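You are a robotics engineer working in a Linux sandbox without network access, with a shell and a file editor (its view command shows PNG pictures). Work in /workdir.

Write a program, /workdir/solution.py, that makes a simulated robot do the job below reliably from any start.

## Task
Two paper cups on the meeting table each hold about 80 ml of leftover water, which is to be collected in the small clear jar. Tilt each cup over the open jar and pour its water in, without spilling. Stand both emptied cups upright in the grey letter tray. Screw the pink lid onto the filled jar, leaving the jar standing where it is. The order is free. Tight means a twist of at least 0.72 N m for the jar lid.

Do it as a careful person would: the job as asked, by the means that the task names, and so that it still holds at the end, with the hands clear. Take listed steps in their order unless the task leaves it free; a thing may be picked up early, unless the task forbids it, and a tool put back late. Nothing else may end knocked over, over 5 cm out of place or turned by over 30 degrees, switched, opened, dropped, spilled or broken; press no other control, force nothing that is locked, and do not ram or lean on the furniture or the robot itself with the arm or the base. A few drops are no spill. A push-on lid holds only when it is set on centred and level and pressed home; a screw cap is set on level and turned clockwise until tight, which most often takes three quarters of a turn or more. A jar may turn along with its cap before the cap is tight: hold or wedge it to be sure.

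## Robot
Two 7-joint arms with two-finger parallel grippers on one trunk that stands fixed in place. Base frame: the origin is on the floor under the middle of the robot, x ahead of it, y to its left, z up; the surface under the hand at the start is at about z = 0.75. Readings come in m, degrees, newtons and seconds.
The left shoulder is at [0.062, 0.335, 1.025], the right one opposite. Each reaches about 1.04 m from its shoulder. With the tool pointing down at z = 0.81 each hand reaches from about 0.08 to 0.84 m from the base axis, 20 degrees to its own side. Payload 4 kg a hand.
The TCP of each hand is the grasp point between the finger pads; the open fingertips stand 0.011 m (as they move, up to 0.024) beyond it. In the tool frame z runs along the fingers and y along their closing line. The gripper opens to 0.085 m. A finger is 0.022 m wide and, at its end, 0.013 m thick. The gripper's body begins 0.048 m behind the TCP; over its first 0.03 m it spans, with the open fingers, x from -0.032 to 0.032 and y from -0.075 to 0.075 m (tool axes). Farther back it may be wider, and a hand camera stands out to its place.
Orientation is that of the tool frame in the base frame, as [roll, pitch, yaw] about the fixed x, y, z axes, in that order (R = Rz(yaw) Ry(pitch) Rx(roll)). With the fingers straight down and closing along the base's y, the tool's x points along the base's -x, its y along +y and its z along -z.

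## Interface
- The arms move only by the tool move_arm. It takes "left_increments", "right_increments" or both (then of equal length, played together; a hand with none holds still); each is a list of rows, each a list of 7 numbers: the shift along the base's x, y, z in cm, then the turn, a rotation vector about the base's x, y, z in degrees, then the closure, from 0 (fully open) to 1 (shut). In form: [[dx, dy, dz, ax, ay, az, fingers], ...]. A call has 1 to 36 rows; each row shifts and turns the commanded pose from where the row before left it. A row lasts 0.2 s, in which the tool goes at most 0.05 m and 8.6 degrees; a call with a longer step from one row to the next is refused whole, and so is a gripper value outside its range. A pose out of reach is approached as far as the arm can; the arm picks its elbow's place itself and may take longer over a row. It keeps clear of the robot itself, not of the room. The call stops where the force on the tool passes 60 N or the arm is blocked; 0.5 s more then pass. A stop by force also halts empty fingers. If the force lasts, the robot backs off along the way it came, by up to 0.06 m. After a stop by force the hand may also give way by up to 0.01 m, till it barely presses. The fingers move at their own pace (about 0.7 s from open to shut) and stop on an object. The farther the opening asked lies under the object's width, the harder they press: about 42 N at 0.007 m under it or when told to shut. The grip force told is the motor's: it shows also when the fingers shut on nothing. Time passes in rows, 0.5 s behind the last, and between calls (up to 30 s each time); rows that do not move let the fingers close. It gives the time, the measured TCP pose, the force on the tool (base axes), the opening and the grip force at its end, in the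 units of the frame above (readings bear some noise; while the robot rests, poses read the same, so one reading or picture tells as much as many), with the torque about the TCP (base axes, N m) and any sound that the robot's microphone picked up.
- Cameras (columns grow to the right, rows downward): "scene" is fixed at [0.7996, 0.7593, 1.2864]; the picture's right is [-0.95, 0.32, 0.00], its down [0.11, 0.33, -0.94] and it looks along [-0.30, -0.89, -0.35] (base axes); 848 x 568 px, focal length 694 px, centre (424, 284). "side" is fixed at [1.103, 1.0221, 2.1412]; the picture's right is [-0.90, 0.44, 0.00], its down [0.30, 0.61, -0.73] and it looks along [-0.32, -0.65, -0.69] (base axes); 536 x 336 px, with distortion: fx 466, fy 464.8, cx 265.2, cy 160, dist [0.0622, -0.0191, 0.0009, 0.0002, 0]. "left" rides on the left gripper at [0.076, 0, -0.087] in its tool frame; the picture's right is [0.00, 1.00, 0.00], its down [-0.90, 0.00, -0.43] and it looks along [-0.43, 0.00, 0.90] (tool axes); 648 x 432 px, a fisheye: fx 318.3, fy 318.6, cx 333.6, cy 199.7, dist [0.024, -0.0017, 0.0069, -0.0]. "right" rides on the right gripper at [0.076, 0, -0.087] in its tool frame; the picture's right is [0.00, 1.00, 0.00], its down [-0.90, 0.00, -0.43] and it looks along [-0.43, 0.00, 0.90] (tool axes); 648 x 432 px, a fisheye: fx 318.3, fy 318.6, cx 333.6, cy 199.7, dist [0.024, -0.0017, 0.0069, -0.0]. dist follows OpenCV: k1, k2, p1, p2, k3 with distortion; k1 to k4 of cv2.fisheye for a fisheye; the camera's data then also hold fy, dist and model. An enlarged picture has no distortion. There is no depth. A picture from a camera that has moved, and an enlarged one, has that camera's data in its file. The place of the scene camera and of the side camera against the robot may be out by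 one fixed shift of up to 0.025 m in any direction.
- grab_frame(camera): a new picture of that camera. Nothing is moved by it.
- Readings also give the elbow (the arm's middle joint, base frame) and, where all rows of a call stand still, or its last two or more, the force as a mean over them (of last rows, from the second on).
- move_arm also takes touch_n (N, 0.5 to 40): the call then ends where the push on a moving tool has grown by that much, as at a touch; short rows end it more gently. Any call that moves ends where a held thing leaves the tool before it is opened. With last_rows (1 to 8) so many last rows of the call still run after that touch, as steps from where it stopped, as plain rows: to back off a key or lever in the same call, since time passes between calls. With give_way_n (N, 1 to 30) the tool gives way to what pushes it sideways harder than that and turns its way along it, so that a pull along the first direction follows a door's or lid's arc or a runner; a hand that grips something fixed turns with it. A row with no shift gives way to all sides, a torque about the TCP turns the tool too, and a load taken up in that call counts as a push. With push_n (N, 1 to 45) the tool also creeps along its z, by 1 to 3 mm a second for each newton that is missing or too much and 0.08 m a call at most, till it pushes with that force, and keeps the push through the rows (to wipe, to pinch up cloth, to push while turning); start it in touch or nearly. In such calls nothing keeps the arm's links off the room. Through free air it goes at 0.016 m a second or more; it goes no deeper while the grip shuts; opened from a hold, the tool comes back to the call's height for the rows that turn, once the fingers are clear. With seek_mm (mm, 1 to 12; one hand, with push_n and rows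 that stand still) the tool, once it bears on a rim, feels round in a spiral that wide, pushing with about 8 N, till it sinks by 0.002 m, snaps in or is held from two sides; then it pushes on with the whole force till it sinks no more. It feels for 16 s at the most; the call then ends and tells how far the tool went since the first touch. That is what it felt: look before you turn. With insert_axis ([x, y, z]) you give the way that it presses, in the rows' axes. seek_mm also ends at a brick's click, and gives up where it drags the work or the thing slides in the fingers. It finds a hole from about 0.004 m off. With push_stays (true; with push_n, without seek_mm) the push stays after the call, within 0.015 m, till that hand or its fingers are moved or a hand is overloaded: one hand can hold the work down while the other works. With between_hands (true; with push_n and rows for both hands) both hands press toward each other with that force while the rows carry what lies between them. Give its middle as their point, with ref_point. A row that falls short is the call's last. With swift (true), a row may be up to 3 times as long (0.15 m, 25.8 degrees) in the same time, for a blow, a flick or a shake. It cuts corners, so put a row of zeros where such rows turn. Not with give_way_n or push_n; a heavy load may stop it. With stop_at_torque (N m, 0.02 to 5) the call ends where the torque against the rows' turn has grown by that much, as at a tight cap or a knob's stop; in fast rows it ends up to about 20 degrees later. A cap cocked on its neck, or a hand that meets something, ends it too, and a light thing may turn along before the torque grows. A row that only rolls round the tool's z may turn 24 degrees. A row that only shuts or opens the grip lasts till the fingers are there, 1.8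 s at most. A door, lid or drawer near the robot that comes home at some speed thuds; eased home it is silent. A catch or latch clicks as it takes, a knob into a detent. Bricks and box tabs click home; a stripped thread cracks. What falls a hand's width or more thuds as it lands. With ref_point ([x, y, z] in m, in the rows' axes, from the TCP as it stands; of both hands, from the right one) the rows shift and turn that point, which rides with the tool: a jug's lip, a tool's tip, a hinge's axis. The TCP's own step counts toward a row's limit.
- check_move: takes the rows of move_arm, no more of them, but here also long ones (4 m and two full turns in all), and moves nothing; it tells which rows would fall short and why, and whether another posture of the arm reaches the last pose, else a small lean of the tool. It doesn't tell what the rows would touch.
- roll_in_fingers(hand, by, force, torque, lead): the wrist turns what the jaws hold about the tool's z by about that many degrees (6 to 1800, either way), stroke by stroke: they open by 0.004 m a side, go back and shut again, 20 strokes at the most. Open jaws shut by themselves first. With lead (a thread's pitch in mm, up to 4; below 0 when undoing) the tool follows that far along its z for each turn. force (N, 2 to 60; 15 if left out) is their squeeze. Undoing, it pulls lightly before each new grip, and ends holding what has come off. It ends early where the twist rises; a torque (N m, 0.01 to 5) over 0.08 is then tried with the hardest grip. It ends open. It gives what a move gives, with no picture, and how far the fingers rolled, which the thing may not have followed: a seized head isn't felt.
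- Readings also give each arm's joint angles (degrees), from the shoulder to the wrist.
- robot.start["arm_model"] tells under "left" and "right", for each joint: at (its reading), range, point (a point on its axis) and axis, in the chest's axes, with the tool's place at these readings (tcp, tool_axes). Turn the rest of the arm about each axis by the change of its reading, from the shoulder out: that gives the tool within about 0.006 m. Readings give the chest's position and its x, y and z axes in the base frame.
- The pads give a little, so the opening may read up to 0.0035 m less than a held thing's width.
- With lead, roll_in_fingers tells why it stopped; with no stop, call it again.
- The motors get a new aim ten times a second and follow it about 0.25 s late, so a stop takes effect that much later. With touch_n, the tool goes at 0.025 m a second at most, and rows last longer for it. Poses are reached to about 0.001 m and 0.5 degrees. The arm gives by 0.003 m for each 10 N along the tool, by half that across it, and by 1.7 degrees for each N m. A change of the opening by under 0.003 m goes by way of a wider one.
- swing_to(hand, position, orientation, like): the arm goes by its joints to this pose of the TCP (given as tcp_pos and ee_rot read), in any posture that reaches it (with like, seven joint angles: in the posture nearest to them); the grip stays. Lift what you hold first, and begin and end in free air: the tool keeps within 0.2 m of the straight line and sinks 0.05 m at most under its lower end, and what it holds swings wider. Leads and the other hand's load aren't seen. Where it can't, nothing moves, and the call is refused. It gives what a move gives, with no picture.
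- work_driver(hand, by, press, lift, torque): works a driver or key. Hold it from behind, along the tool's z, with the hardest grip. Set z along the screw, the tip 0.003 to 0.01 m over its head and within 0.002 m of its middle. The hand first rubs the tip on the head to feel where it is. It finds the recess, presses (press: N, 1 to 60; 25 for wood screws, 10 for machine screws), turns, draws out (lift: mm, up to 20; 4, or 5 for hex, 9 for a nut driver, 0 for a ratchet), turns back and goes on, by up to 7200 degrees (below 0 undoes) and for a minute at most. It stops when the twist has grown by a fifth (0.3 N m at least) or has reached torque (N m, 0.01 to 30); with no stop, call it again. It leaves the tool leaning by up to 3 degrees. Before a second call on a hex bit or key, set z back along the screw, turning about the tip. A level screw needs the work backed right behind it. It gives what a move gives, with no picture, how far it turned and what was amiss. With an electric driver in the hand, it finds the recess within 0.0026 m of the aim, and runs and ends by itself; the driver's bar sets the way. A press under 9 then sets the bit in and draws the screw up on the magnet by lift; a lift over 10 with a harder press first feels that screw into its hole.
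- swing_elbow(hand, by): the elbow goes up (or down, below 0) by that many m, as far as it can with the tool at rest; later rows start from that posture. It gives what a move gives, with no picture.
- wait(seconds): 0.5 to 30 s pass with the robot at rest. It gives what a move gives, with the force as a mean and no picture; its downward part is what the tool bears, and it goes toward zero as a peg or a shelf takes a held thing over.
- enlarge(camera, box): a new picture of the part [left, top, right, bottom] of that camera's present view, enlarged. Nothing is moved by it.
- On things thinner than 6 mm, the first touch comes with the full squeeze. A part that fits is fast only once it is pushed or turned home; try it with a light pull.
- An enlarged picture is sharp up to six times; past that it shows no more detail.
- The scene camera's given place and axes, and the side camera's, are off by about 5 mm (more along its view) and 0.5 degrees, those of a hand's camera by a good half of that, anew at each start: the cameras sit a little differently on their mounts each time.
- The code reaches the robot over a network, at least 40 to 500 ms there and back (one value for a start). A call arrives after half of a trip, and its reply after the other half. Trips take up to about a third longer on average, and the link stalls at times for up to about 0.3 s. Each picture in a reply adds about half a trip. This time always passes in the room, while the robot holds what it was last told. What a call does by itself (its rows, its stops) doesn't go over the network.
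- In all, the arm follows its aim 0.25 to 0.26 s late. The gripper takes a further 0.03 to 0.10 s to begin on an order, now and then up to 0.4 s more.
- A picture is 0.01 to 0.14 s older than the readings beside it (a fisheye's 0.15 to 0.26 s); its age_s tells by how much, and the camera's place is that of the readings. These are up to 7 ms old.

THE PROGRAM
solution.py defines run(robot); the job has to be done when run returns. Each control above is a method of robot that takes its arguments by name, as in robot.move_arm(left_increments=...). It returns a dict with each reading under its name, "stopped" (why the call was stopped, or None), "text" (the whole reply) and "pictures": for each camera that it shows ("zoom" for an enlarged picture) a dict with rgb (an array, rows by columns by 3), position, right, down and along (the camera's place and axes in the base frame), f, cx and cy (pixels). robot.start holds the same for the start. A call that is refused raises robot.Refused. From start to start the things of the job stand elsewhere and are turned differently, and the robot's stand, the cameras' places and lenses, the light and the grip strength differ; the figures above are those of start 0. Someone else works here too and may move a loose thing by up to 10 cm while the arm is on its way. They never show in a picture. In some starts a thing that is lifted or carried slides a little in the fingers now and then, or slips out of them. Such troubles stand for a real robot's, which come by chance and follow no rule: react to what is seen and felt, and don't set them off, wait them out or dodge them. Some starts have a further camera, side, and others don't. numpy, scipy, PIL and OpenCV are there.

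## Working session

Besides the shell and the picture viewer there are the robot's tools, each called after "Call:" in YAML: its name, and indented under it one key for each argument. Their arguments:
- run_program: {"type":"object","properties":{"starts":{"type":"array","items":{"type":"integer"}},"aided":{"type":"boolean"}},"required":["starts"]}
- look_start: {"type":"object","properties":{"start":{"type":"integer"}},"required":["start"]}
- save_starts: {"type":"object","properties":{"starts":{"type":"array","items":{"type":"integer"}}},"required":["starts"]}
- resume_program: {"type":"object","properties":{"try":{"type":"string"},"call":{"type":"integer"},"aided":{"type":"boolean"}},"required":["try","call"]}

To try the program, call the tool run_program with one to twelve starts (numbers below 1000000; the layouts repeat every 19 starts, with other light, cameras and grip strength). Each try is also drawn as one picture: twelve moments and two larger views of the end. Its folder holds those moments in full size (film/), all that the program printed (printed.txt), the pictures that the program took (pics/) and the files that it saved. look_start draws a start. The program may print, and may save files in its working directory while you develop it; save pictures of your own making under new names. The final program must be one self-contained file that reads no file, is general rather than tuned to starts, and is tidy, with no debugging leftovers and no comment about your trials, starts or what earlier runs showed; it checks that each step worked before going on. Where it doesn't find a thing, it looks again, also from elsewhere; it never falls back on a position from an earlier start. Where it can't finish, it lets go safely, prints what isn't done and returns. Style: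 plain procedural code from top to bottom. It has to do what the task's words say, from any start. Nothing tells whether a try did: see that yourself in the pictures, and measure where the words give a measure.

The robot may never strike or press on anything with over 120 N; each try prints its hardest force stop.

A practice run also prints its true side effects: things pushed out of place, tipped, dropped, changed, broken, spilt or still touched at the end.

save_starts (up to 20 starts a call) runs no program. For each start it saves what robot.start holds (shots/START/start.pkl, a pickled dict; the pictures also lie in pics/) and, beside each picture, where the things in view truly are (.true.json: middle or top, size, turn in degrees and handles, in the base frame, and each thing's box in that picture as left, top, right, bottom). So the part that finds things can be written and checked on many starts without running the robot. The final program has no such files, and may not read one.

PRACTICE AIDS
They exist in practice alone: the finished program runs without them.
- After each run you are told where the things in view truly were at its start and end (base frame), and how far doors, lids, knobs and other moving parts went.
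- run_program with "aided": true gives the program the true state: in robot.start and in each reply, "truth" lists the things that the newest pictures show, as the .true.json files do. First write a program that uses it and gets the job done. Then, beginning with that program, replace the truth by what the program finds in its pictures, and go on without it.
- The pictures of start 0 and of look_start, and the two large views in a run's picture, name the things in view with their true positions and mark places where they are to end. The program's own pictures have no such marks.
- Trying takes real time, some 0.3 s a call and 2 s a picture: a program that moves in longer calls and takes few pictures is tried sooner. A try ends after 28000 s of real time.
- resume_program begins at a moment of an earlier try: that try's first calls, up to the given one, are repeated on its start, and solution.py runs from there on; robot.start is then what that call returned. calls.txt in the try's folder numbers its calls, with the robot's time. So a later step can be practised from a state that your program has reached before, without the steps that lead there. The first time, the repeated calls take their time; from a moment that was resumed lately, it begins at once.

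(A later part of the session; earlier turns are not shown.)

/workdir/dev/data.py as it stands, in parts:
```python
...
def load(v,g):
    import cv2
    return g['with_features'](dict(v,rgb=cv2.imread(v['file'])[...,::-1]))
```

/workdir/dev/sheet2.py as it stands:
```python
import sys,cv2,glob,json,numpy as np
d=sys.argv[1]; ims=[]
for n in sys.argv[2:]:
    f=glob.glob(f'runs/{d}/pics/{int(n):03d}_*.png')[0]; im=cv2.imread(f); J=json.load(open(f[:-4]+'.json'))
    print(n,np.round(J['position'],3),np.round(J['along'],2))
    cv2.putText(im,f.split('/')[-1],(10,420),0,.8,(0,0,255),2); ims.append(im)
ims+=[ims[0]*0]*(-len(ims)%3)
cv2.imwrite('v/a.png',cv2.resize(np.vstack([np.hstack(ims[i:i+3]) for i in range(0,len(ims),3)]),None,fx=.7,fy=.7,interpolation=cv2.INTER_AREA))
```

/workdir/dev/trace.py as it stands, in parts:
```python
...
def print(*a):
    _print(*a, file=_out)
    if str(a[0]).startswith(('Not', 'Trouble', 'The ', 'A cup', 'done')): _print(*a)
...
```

View /workdir/runs/029_start196/film.png

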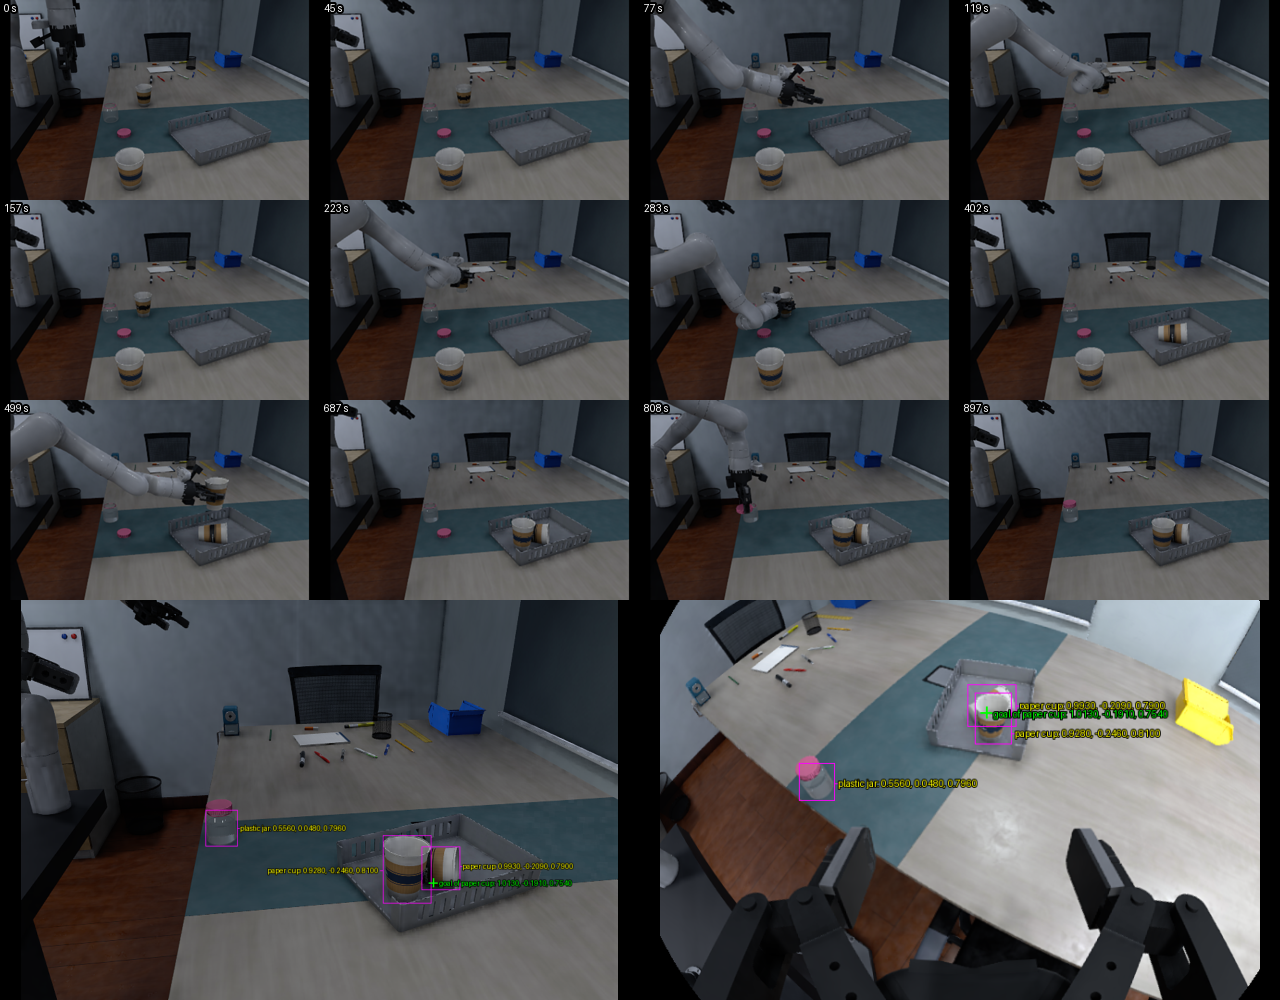

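```bash
cd /workdir && cat > dev/cams.py <<'E'
import sys,glob,json,numpy as np
# cams.py run first last : camera place of each hand picture
for f in sorted(glob.glob(f'runs/{sys.argv[1]}/pics/*.json')):
    n=f.split('/')[-1][:-5]
    if 'true' in n or not int(sys.argv[2])<=int(n[:3])<=int(sys.argv[3]): continue
    J=json.load(open(f)); p=J['position']
    if p[2]<1.2: print(n[:5],'%.2f,%.2f,%.3f'%tuple(p),end=' | ')
print()
E
python dev/cams.py 029_start196 40 400
```

```text
040_r 0.59,0.19,1.066 | 043_r 0.59,0.19,0.940 | 048_r 0.67,0.20,0.932 | 049_r 0.67,0.20,0.932 | 057_r 0.61,-0.03,1.065 | 061_r 0.61,-0.03,1.065 | 062_r 0.61,-0.03,1.065 | 065_r 0.70,0.02,1.071 | 069_r 0.70,0.02,1.042 | 071_r 0.70,0.02,0.955 | 072_r 0.70,0.02,0.955 | 077_r 0.70,0.01,1.065 | 080_r 0.70,0.01,1.027 | 083_r 0.70,0.01,0.940 | 089_r 0.68,-0.06,0.949 | 091_r 0.68,-0.06,1.065 | 100_r 0.66,-0.06,1.067 | 103_r 0.66,-0.06,0.941 | 109_r 0.69,0.02,0.934 | 110_r 0.69,0.02,0.934 | 113_r 0.69,0.02,0.934 | 114_r 0.69,0.02,0.934 | 119_r 0.69,-0.00,1.063 | 122_r 0.69,-0.00,1.032 | 123_r 0.69,-0.00,1.032 | 128_r 0.70,0.01,1.070 | 131_r 0.70,0.01,1.034 | 132_r 0.70,0.01,1.034 | 136_r 0.69,0.00,1.061 | 140_r 0.69,0.00,1.021 | 141_r 0.69,0.00,1.021 | 145_r 0.70,0.01,1.069 | 148_r 0.69,0.01,1.034 | 149_r 0.69,0.01,1.034 | 153_r 0.70,0.01,1.069 | 156_r 0.70,0.01,1.034 | 157_r 0.70,0.01,1.035 | 160_r 0.70,0.01,1.070 | 163_r 0.69,0.01,1.034 | 164_r 0.69,0.01,1.034 | 168_r 0.69,0.01,1.070 | 171_r 0.69,0.01,1.035 | 173_r 0.69,0.01,0.948 | 174_r 0.69,0.01,0.948 | 179_r 0.69,0.00,1.060 | 182_r 0.69,0.00,1.020 | 183_r 0.69,0.00,1.020 | 184_r 0.69,0.00,1.020 | 188_r 0.70,0.01,1.069 | 192_r 0.70,0.01,1.034 | 193_r 0.70,0.01,1.034 | 197_r 0.69,0.01,1.061 | 200_r 0.69,0.01,1.021 | 202_r 0.69,0.01,0.933 | 208_r 0.65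,-0.06,0.943 | 210_r 0.65,-0.06,1.060 | 217_l 0.65,0.20,1.064 | 220_l 0.65,0.20,0.939 | 225_l 0.70,0.13,0.933 | 226_l 0.70,0.13,0.933 | 230_l 0.61,0.15,1.062 | 232_l 0.56,0.13,1.036 | 235_l 0.61,0.15,1.062 | 238_l 0.61,0.13,1.062 | 241_l 0.56,0.12,1.036 | 245_l 0.56,0.12,0.961 | 246_l 0.56,0.12,0.961 | 248_l 0.54,0.12,0.941 | 255_l 0.61,0.13,1.062 | 260_l 0.88,-0.13,1.076 | 263_l 0.88,-0.13,1.028 | 274_r 0.55,-0.30,1.067 | 278_r 0.55,-0.30,0.941 | 282_r 0.60,-0.36,0.935 | 283_r 0.60,-0.36,0.934 | 293_r 0.60,-0.04,1.065 | 295_r 0.55,-0.03,1.039 | 299_r 0.55,-0.02,0.962 | 300_r 0.55,-0.02,0.962 | 302_r 0.54,-0.02,0.942 | 309_r 0.60,-0.04,1.066 | 314_r 0.91,-0.22,1.065 | 317_r 0.91,-0.22,1.007 | 319_r 0.91,-0.22,0.991 | 324_r 0.98,-0.19,1.064 | 327_r 0.98,-0.19,1.006 | 329_r 0.98,-0.19,0.948 | 334_r 0.90,-0.22,1.073 | 337_r 0.90,-0.22,1.018 | 340_r 0.90,-0.22,0.984 | 348_r 0.91,-0.25,1.075 | 351_r 0.91,-0.25,1.018 | 353_r 0.91,-0.25,1.018 | 354_r 0.91,-0.25,1.018 | 359_r 0.87,-0.23,1.070 | 362_r 0.87,-0.23,1.056 | 364_r 0.87,-0.23,0.968 | 369_r 0.79,-0.21,0.978 | 371_r 0.80,-0.21,1.072 | 
```

```bash
cd /workdir && python dev/sheet2.py 029_start196 226 238 248 255 260 263 | cut -c1-60; ls runs/029_start196/pics | grep "^26.*png" | tr '\n' ' '
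```

```text
226 [0.698 0.128 0.933] [ 0.42 -0.65 -0.64]
238 [0.608 0.132 1.062] [ 0.24 -0.76 -0.61]
248 [0.542 0.116 0.941] [ 0.59 -0.68 -0.43]
255 [0.608 0.131 1.062] [ 0.24 -0.75 -0.61]
260 [ 0.88  -0.132  1.076] [ 0.46 -0.4  -0.79]
263 [ 0.88  -0.132  1.028] [ 0.46 -0.39 -0.79]
260_left.png 261_right.png 263_left.png 
```

View /workdir/v/a.png

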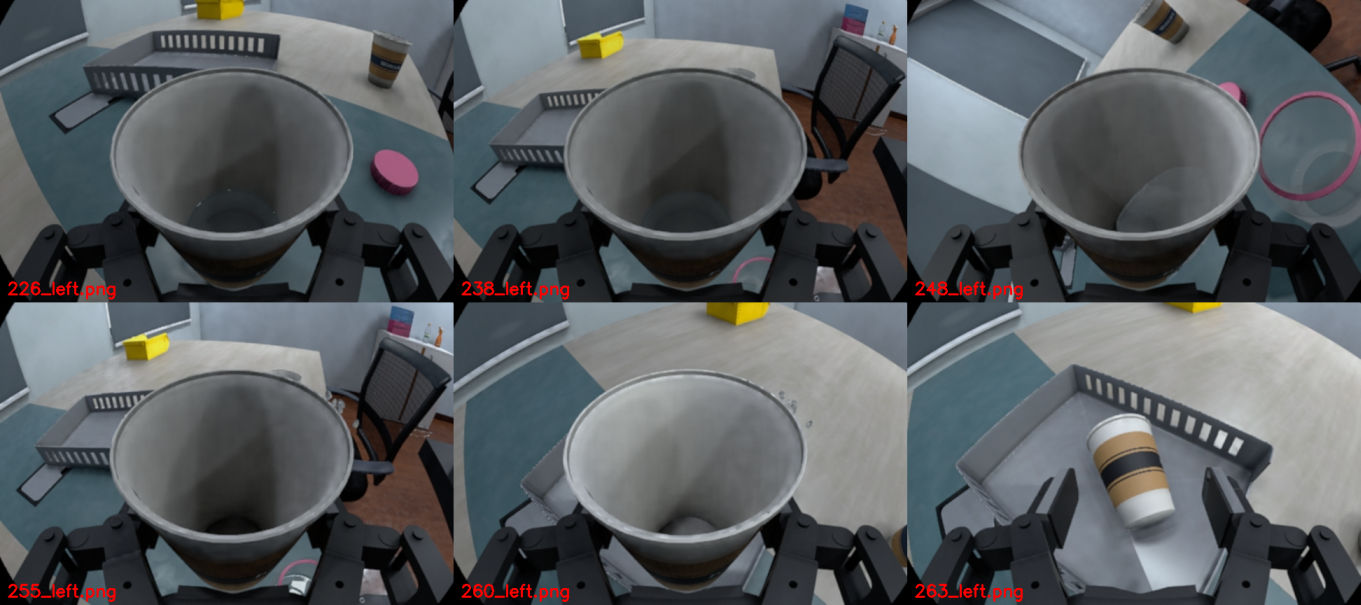

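```bash
cd /workdir && cat > dev/t33.py <<'E'
import glob,re,numpy as np
for d in sorted(glob.glob('runs/01[89]*')+glob.glob('runs/02[01346]*')):
    last=None; since=[]; pitch=0
    for l in open(d+'/trace.txt'):
        m=re.match(r'(\S+) hold (\w+) \[([^\]]*)\] lean (\S+) fit (\S+) grip \S+ (\S+)',l)
        p=re.match(r'(\S+) plan (\w+) \[([^\]]*)\]',l)
        if p:
            v=np.array(p[3].split(),float); kind='pour' if abs(v[5])>50 else 'pick' if v[2]<.85 else 'stand'; pitch=v[4]; n=0
            if kind=='pick': last=None
        if l.startswith('weight'): kind='poured'; n=0
        if m:
            h=np.r_[np.array(m[3].split(),float),float(m[4])]; n+=1
            if last is not None and (abs(h-last)[[0,2]].max()>9): print(d[5:],m[1],kind,n,'pitch %.0f'%pitch,'ahead/up/lean',last[[0,2,3]],'->',h[[0,2,3]],'F',m[6])
            last=h
E
python dev/t33.py; for s in 016_start109 019_start135; do grep -B3 "left the tool" runs/$s/trace.txt | cut -c1-150 | sed 's/stopped in row/row/' | grep "plan \|hold\|STOP" | head -4; done
```

```text
018_start113 270.9 stand 1 pitch 25 ahead/up/lean [ 7.  -1.4 10.2] -> [13.6  8.6  6.3] F 4.3
018_start117 177.7 stand 1 pitch 13 ahead/up/lean [ 0.4 -1.3 13.4] -> [29.6 28.3  0.8] F 3.2
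018_start117 364.3 stand 1 pitch 21 ahead/up/lean [23.8 34.7  5.7] -> [ 0.  0. 14.] F 2.4
019_start131 221.0 pour 1 pitch 13 ahead/up/lean [ 2.1  0.1 12.7] -> [  2.7 -27.2  11.9] F 6.0
019_start135 273.7 stand 1 pitch 20 ahead/up/lean [ 5.  -3.6 11.6] -> [  1.8 -22.7   2.3] F 3.4
019_start135 273.7 stand 2 pitch 20 ahead/up/lean [  1.8 -22.7   2.3] -> [ 0.  0. 14.] F 3.4
020_start135 234.6 pour 1 pitch 13 ahead/up/lean [ 1.7 -0.5 13.1] -> [  4.  -17.8  12.4] F 6.7
024_start158 279.2 poured 1 pitch 7 ahead/up/lean [ 5.8 -5.4  5.7] -> [8.1 4.7 5.7] F 3.3
024_start165 103.1 pour 1 pitch 13 ahead/up/lean [ 1.2 -1.9 13. ] -> [  7.1 -31.6   9.7] F 7.5
176.0 STOP left row 1 (left hand): the held thing left the tool; the commanded pose is now the  [  0.986  -0.026   0.971 -30.614  21.258   
273.7 hold right [  1.8  -0.1 -22.7] lean 2.3 fit 0.35 grip 0.0797 3.4
273.7 hold right [0. 0. 0.] lean 14.0 fit 0.11 grip 0.0797 3.4
277.6 STOP right row 1 (right hand): the held thing left the tool; the commanded pose is now the [ 0.944 -0.152  0.922 28.123 19.65   0.   
```

```bash
cd /workdir && python dev/cams.py 029_start195 215 400; python dev/cams.py 029_start198 75 260; ls runs/029_start195/film | tr '\n' ' '
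```

```text
216_r 0.85,-0.10,1.077 | 225_r 0.71,-0.09,1.037 | 229_r 0.71,-0.08,0.920 | 233_r 0.71,-0.08,0.911 | 240_l 0.66,-0.08,1.054 | 241_r 0.85,-0.39,1.037 | 244_l 0.67,-0.08,0.916 | 246_l 0.73,-0.12,0.886 | 254_r 0.82,-0.13,1.012 | 261_r 0.82,-0.12,0.962 | 303_r 0.85,-0.18,1.036 | 
081_l 0.82,-0.20,1.067 | 084_l 0.82,-0.20,1.013 | 087_l 0.82,-0.20,1.013 | 089_l 0.82,-0.20,1.013 | 090_l 0.82,-0.20,1.013 | 095_l 0.82,-0.22,1.066 | 099_l 0.82,-0.22,0.983 | 100_l 0.82,-0.22,0.983 | 101_l 0.82,-0.22,0.983 | 103_l 0.82,-0.22,0.983 | 104_l 0.82,-0.22,0.983 | 105_l 0.82,-0.22,0.983 | 106_l 0.82,-0.22,0.983 | 107_l 0.82,-0.22,0.983 | 116_l 0.77,-0.17,0.953 | 139_r 0.76,-0.17,1.066 | 142_r 0.76,-0.17,0.945 | 152_r 0.76,-0.17,0.954 | 155_r 0.76,-0.17,1.067 | 158_r 0.76,-0.18,0.945 | 165_r 0.83,-0.22,0.940 | 170_r 0.77,-0.18,0.954 | 174_r 0.77,-0.18,1.067 | 178_r 0.77,-0.18,0.943 | 183_r 0.83,-0.22,0.936 | 184_r 0.83,-0.22,0.936 | 189_r 0.91,-0.36,1.075 | 192_r 0.91,-0.36,1.024 | 193_r 0.91,-0.36,1.024 | 198_r 0.91,-0.35,1.072 | 201_r 0.91,-0.35,1.019 | 203_r 0.91,-0.35,0.932 | 204_r 0.91,-0.35,0.932 | 209_r 0.92,-0.35,1.069 | 212_r 0.92,-0.35,1.023 | 213_r 0.92,-0.35,1.023 | 217_r 0.92,-0.36,1.074 | 220_r 0.92,-0.36,1.021 | 223_r 0.92,-0.36,0.936 | 225_r 0.92,-0.36,0.937 | 230_r 0.85,-0.33,0.961 | 232_r 0.85,-0.34,1.074 | 240_r 0.46,0.11,1.067 | 243_r 0.46,0.11,0.941 | 248_r 0.54,0.13,0.935 | 249_r 0.54,0.13,0.935 | 255_r 0.52,-0.34,1.065 | 257_r 0.47,-0.33,1.037 | 
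00_0s.png 01_30s.png 02_59s.png 03_87s.png 04_115s.png 05_151s.png 06_184s.png 07_236s.png 08_302s.png 09_385s.png 10_489s.png 11_588s.png 
```

View /workdir/runs/029_start198/film.png

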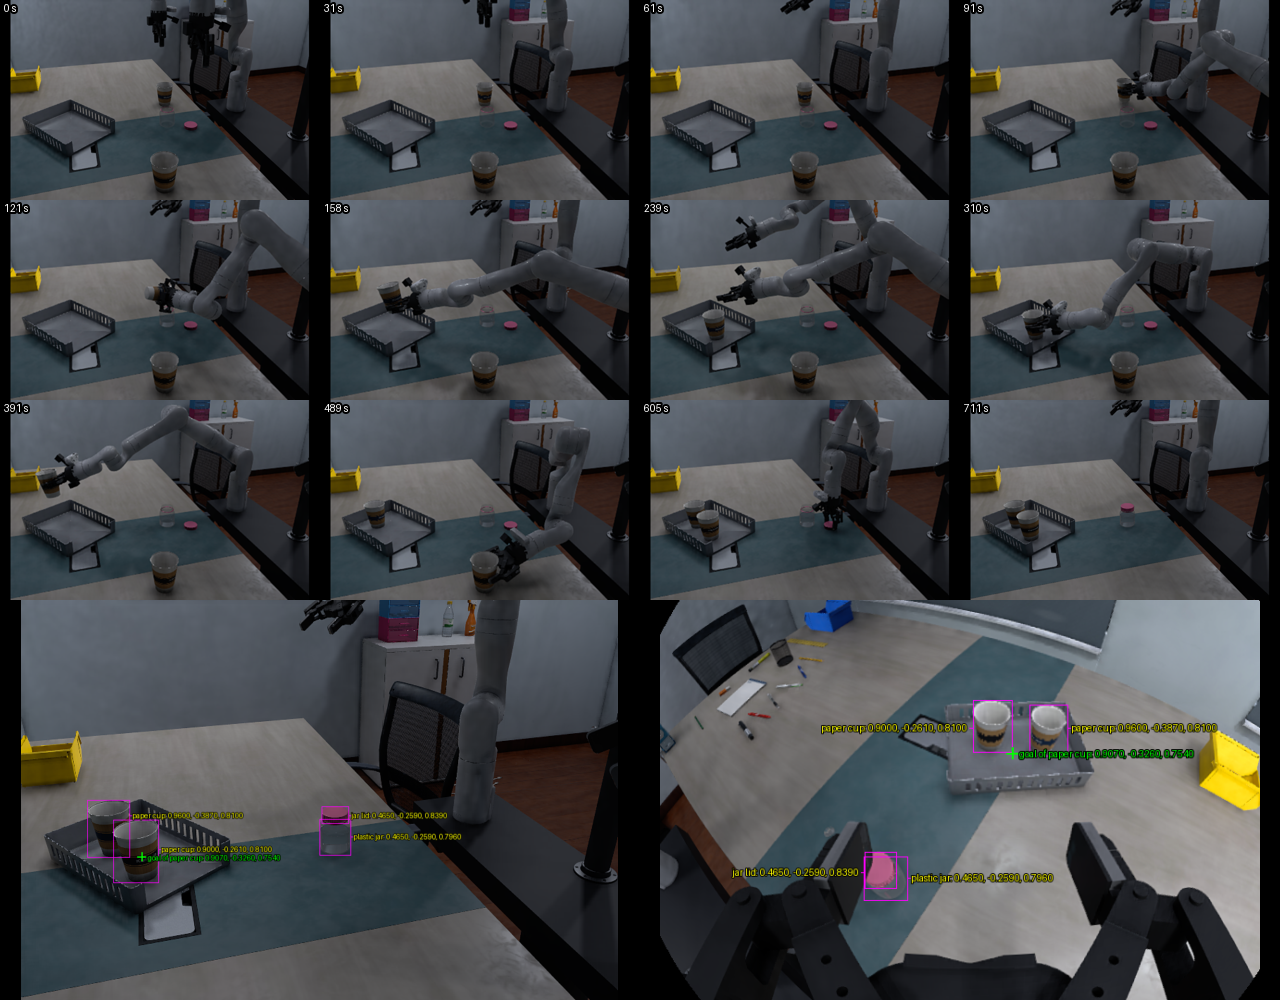

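```bash
cd /workdir && cmp solution.py final_v1.py && echo same && ls runs | tail -30 && ls runs/029_start195 runs/029_start195/film && cat runs/029_start195/printed.txt | tail -20
```

```text
same
025_start177
025_start178
025_start179
026_start170
026_start171
026_start176
027_start180
027_start181
027_start182
027_start183
027_start184
027_start185
027_start186
027_start187
027_start188
027_start189
027_start190
027_start191
028_start192
029_start193
029_start194
029_start195
029_start196
029_start197
029_start198
029_start199
029_start200
029_start201
029_start202
029_start203
runs/029_start195:
calls.txt
film
film.png
pics
printed.txt
solution.py

runs/029_start195/film:
00_0s.png
01_30s.png
02_59s.png
03_87s.png
04_115s.png
05_151s.png
06_184s.png
07_236s.png
08_302s.png
09_385s.png
10_489s.png
11_588s.png
A cup is poured out: it got 0.82 N lighter.
A cup is poured out: it got 0.93 N lighter.
Trouble: the left arm finds no way
The lid is tight: it took a twist of 1.10 N m after 550 degrees.
The job is done.
```

```bash
cd /workdir && cat src/80_cups.py
```

```text
# ---------------------------------------------------------------- taking and leaving things

def reach_round(job, hand, thing):
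    """Put the open fingers round a cup or the jar, looking at it from above and from close by."""
    for _ in range(6):
        plans, efforts = grip_plans(job, hand, thing)
        plan = plans[choose(job, hand, plans, efforts)]
        if as_planned(job, hand, thing):
            move(job, hand, plan[1], speed=0.025)
            if stays(job, hand, thing):
                grip = grip_poses(job, thing, plan[2, 3], plan[2, 4] - thing.grip[1])
                move(job, hand, [grip + 0.7 * (plan[1] - plan[2]), grip], speed=0.012)
                return
    raise RuntimeError(f"the {thing.name} wasn't found in one place for long enough")


def leave(job, hand, thing):
    """Draw the open fingers back from a standing thing, starting low enough that a cup's rim can't hang on them."""
    pose = job.pose[hand]
    for height in floor_height(job, thing.at) + CUP_FREE - np.array([0, 0.012]):
        try_move(job, hand, at_height(pose, height), speed=0.004, touch_n=5)
        move(job, hand, shifted(job.pose[hand], 0.075, 0.035), speed=0.008)
        if thing is job.jar or track(job, thing, look(job, hand)):
            return


def withdraw(job, hand):
    """Open the fingers, draw them back from a cup or jar that stands between them, and go up."""
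    pose, steep = job.pose[hand], job.pose[hand][4] > 60
    job.held.pop(hand, None)
    set_gap(job, hand, LID_LOOSE if steep else FULL_GAP)
    if not steep and pose[2] < TABLE + CUP_HEIGHT + 0.015 and not pose[5]:
        for thing in round_things(job, [job.lid]):
            if length(thing.at - pose[:2]) < 0.05:
                leave(job, hand, thing)
    move(job, hand, raised(job.pose[hand], LID_TRAVEL if steep else TRAVEL), speed=0.02)
    if steep:
        set_gap(job, hand, FULL_GAP)


def set_down(job, hand, lowest):
    """Lower what a hand holds toward a pose until it touches, and let it go."""
    try_move(job, hand, lowest, speed=0.0015, touch_n=1.5)
    withdraw(job, hand)


# ---------------------------------------------------------------- the cups

def cup_hold(job, hand):
    """How the cup sits in the fingers: the middle of its rim and its axis, in the tool frame.

    The cup tapers, so the grip goes slack where it has ridden up, and is then tightened.
    """
    for _ in range(4):
        force = job.now[hand + "_gripper_force"]
        hold, fit = find_held_cup(look(job, hand), upright_hold(), min(CUP_GIVE * force, CUP_SQUEEZE))
        if force > CUP_SLACK or fit < 0.4:
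            break
        set_gap(job, hand, job.gap[hand] - 0.0032)
    need(gripping(job, hand), "the cup has slipped from the fingers")
    return hold if fit > 0.25 else upright_hold()


def slid(hold, before, most):
    """Whether the rim or the foot of a held cup is more than so far from where it was."""
    shift, turn = hold - before
    return max(length(shift), length(shift - CUP_HEIGHT * turn)) > most


def pour_hold(job, hand):
    """How the cup sits in the fingers, which for pouring must be well away from its lip."""
    hold = cup_hold(job, hand)
    need(not slid(hold, upright_hold(), 0.018), "the cup has slid in the fingers")
    return hold


def pick_cup(job, hand, cup):
    """Grip a cup lightly and lift it a little. If it slides in the fingers, it is set down and gripped anew."""
    for _ in range(4):
        reach_round(job, hand, cup)
        grip = job.pose[hand]
        for gap in CUP_GAP - np.array([0, 0.0015, 0.003, 0.0045]):
            set_gap(job, hand, gap)
            if job.now[hand + "_gripper_force"] > CUP_FIRM:
                break
        need(gripping(job, hand), "the fingers shut beside the cup")
        job.held[hand], cup.placed = cup, False
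        try_move(job, hand, shifted(grip, up=0.025), speed=0.008)
        if gripping(job, hand) and not slid(cup_hold(job, hand), upright_hold(), 0.012):
            return
        set_down(job, hand, shifted(grip, up=-0.02))
    raise RuntimeError("the cup keeps sliding in the fingers")


def weight(job, hand):
    job.now = job.robot.wait(seconds=2.0)
    return -job.now[hand + "_mean force"][2]


def tilt_cup(job, hand, azimuth, side):
    """Tilt the cup over the jar's mouth until it is past level, and back. Gives the weight that it lost."""
    before = weight(job, hand)
    if not stays(job, hand, job.jar):
        return None
    move(job, hand, pour_poses(job.jar.at, azimuth, side, pour_hold(job, hand))[1:3], speed=0.01, spin=4)
    path = pour_poses(job.jar.at, azimuth, side, pour_hold(job, hand))
    trouble = try_move(job, hand, path[2:], speed=0.005, spin=2.2)
    job.now = job.robot.wait(seconds=2.5)
    move(job, hand, path[side * path[:, 5] < side * job.pose[hand][5] + 1][:0:-1], spin=4)
    need(not trouble, f"the {hand} arm stopped while pouring: {trouble}")
    return before - weight(job, hand)


def pour(job, hand, cup):
    """Empty the held cup into the jar. If it hasn't got clearly lighter, it is tilted once more."""
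    tilts = 0
    for _ in range(6):
        plans, efforts = pour_plans(job, hand, cup, pour_hold(job, hand))
        plan = plans[choose(job, hand, plans, efforts)]
        azimuth, side, hold = plan[1, 3], np.sign(plan[1, 5]), pour_hold(job, hand)
        move(job, hand, plan[1], spin=5)
        if as_planned(job, hand, job.jar):
            move(job, hand, pour_poses(job.jar.at, azimuth, side, hold)[1], speed=0.02)
            lost = tilt_cup(job, hand, azimuth, side)
            tilts += lost is not None
            cup.full = lost is None or lost < 0.35 and tilts < 2
        move(job, hand, plan[1::-1])
        if not cup.full:
            print(f"A cup is poured out: it got {lost:.2f} N lighter.")
            return
    raise RuntimeError("the cup couldn't be brought over the jar")


def stand_cup(job, hand, cup, near=None):
    """Stand the held cup in the tray, or else on the table near a point, and see that it stands."""
    bumps = []
    for _ in range(8):
        hold = cup_hold(job, hand)
        if near is None:
            plans, efforts, spots = tray_plans(job, hand, cup, hold)
            efforts += room_for_next(job, cup, spots)
        else:
            plans, efforts, spots = table_plans(job, hand, cup, hold, near)
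        efforts += sum(5 * np.exp(-length((plans[:, 1] - bump) * [1, 1, 0, 0.002, 0.002, 0]) / 0.04) for bump in bumps)
        best = choose(job, hand, plans, efforts)
        spot, azimuth, lean = spots[best], plans[best, 1, 3], plans[best, 1, 4] - upright_pitch(hold)
        if not as_planned(job, hand):
            continue
        move(job, hand, shifted(plans[best, 1], up=TRAY_WALL + 0.03), speed=0.025)
        latest = cup_hold(job, hand)
        if slid(latest, hold, 0.008):
            continue
        if try_move(job, hand, shifted(stand_poses(spot, azimuth, lean, latest), up=0.008), speed=0.005, touch_n=3):
            bumps.append(plans[best, 1])
            continue
        latest = cup_hold(job, hand)
        if slid(latest, hold, 0.008):
            continue
        cup.at, cup.placed = spot[:2], True
        set_down(job, hand, shifted(stand_poses(spot, azimuth, lean, latest), up=-0.035))
        as_planned(job, hand, cup, *(other for other in job.cups if stored(job, other)))
        return
    raise RuntimeError("no free place was found for the cup")


def clear_cup(job, cup):
    """Take a cup as far on its way, over the jar to the tray, as one hand can."""
    locate(job, cup, job.jar, job.tray)
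    hand = best_hand(job, cup)
    cup.tries[hand] += 1
    if not job.inspected:
        inspect_tray(job, hand)
    pick_cup(job, hand, cup)
    if cup.full and np.isfinite(pour_plans(job, hand, cup, upright_hold())[1].min()):
        pour(job, hand, cup)
    to_tray = not cup.full and np.isfinite(tray_plans(job, hand, cup, upright_hold())[1].min())
    stand_cup(job, hand, cup, None if to_tray else job.jar.at)
    park(job, hand)
```

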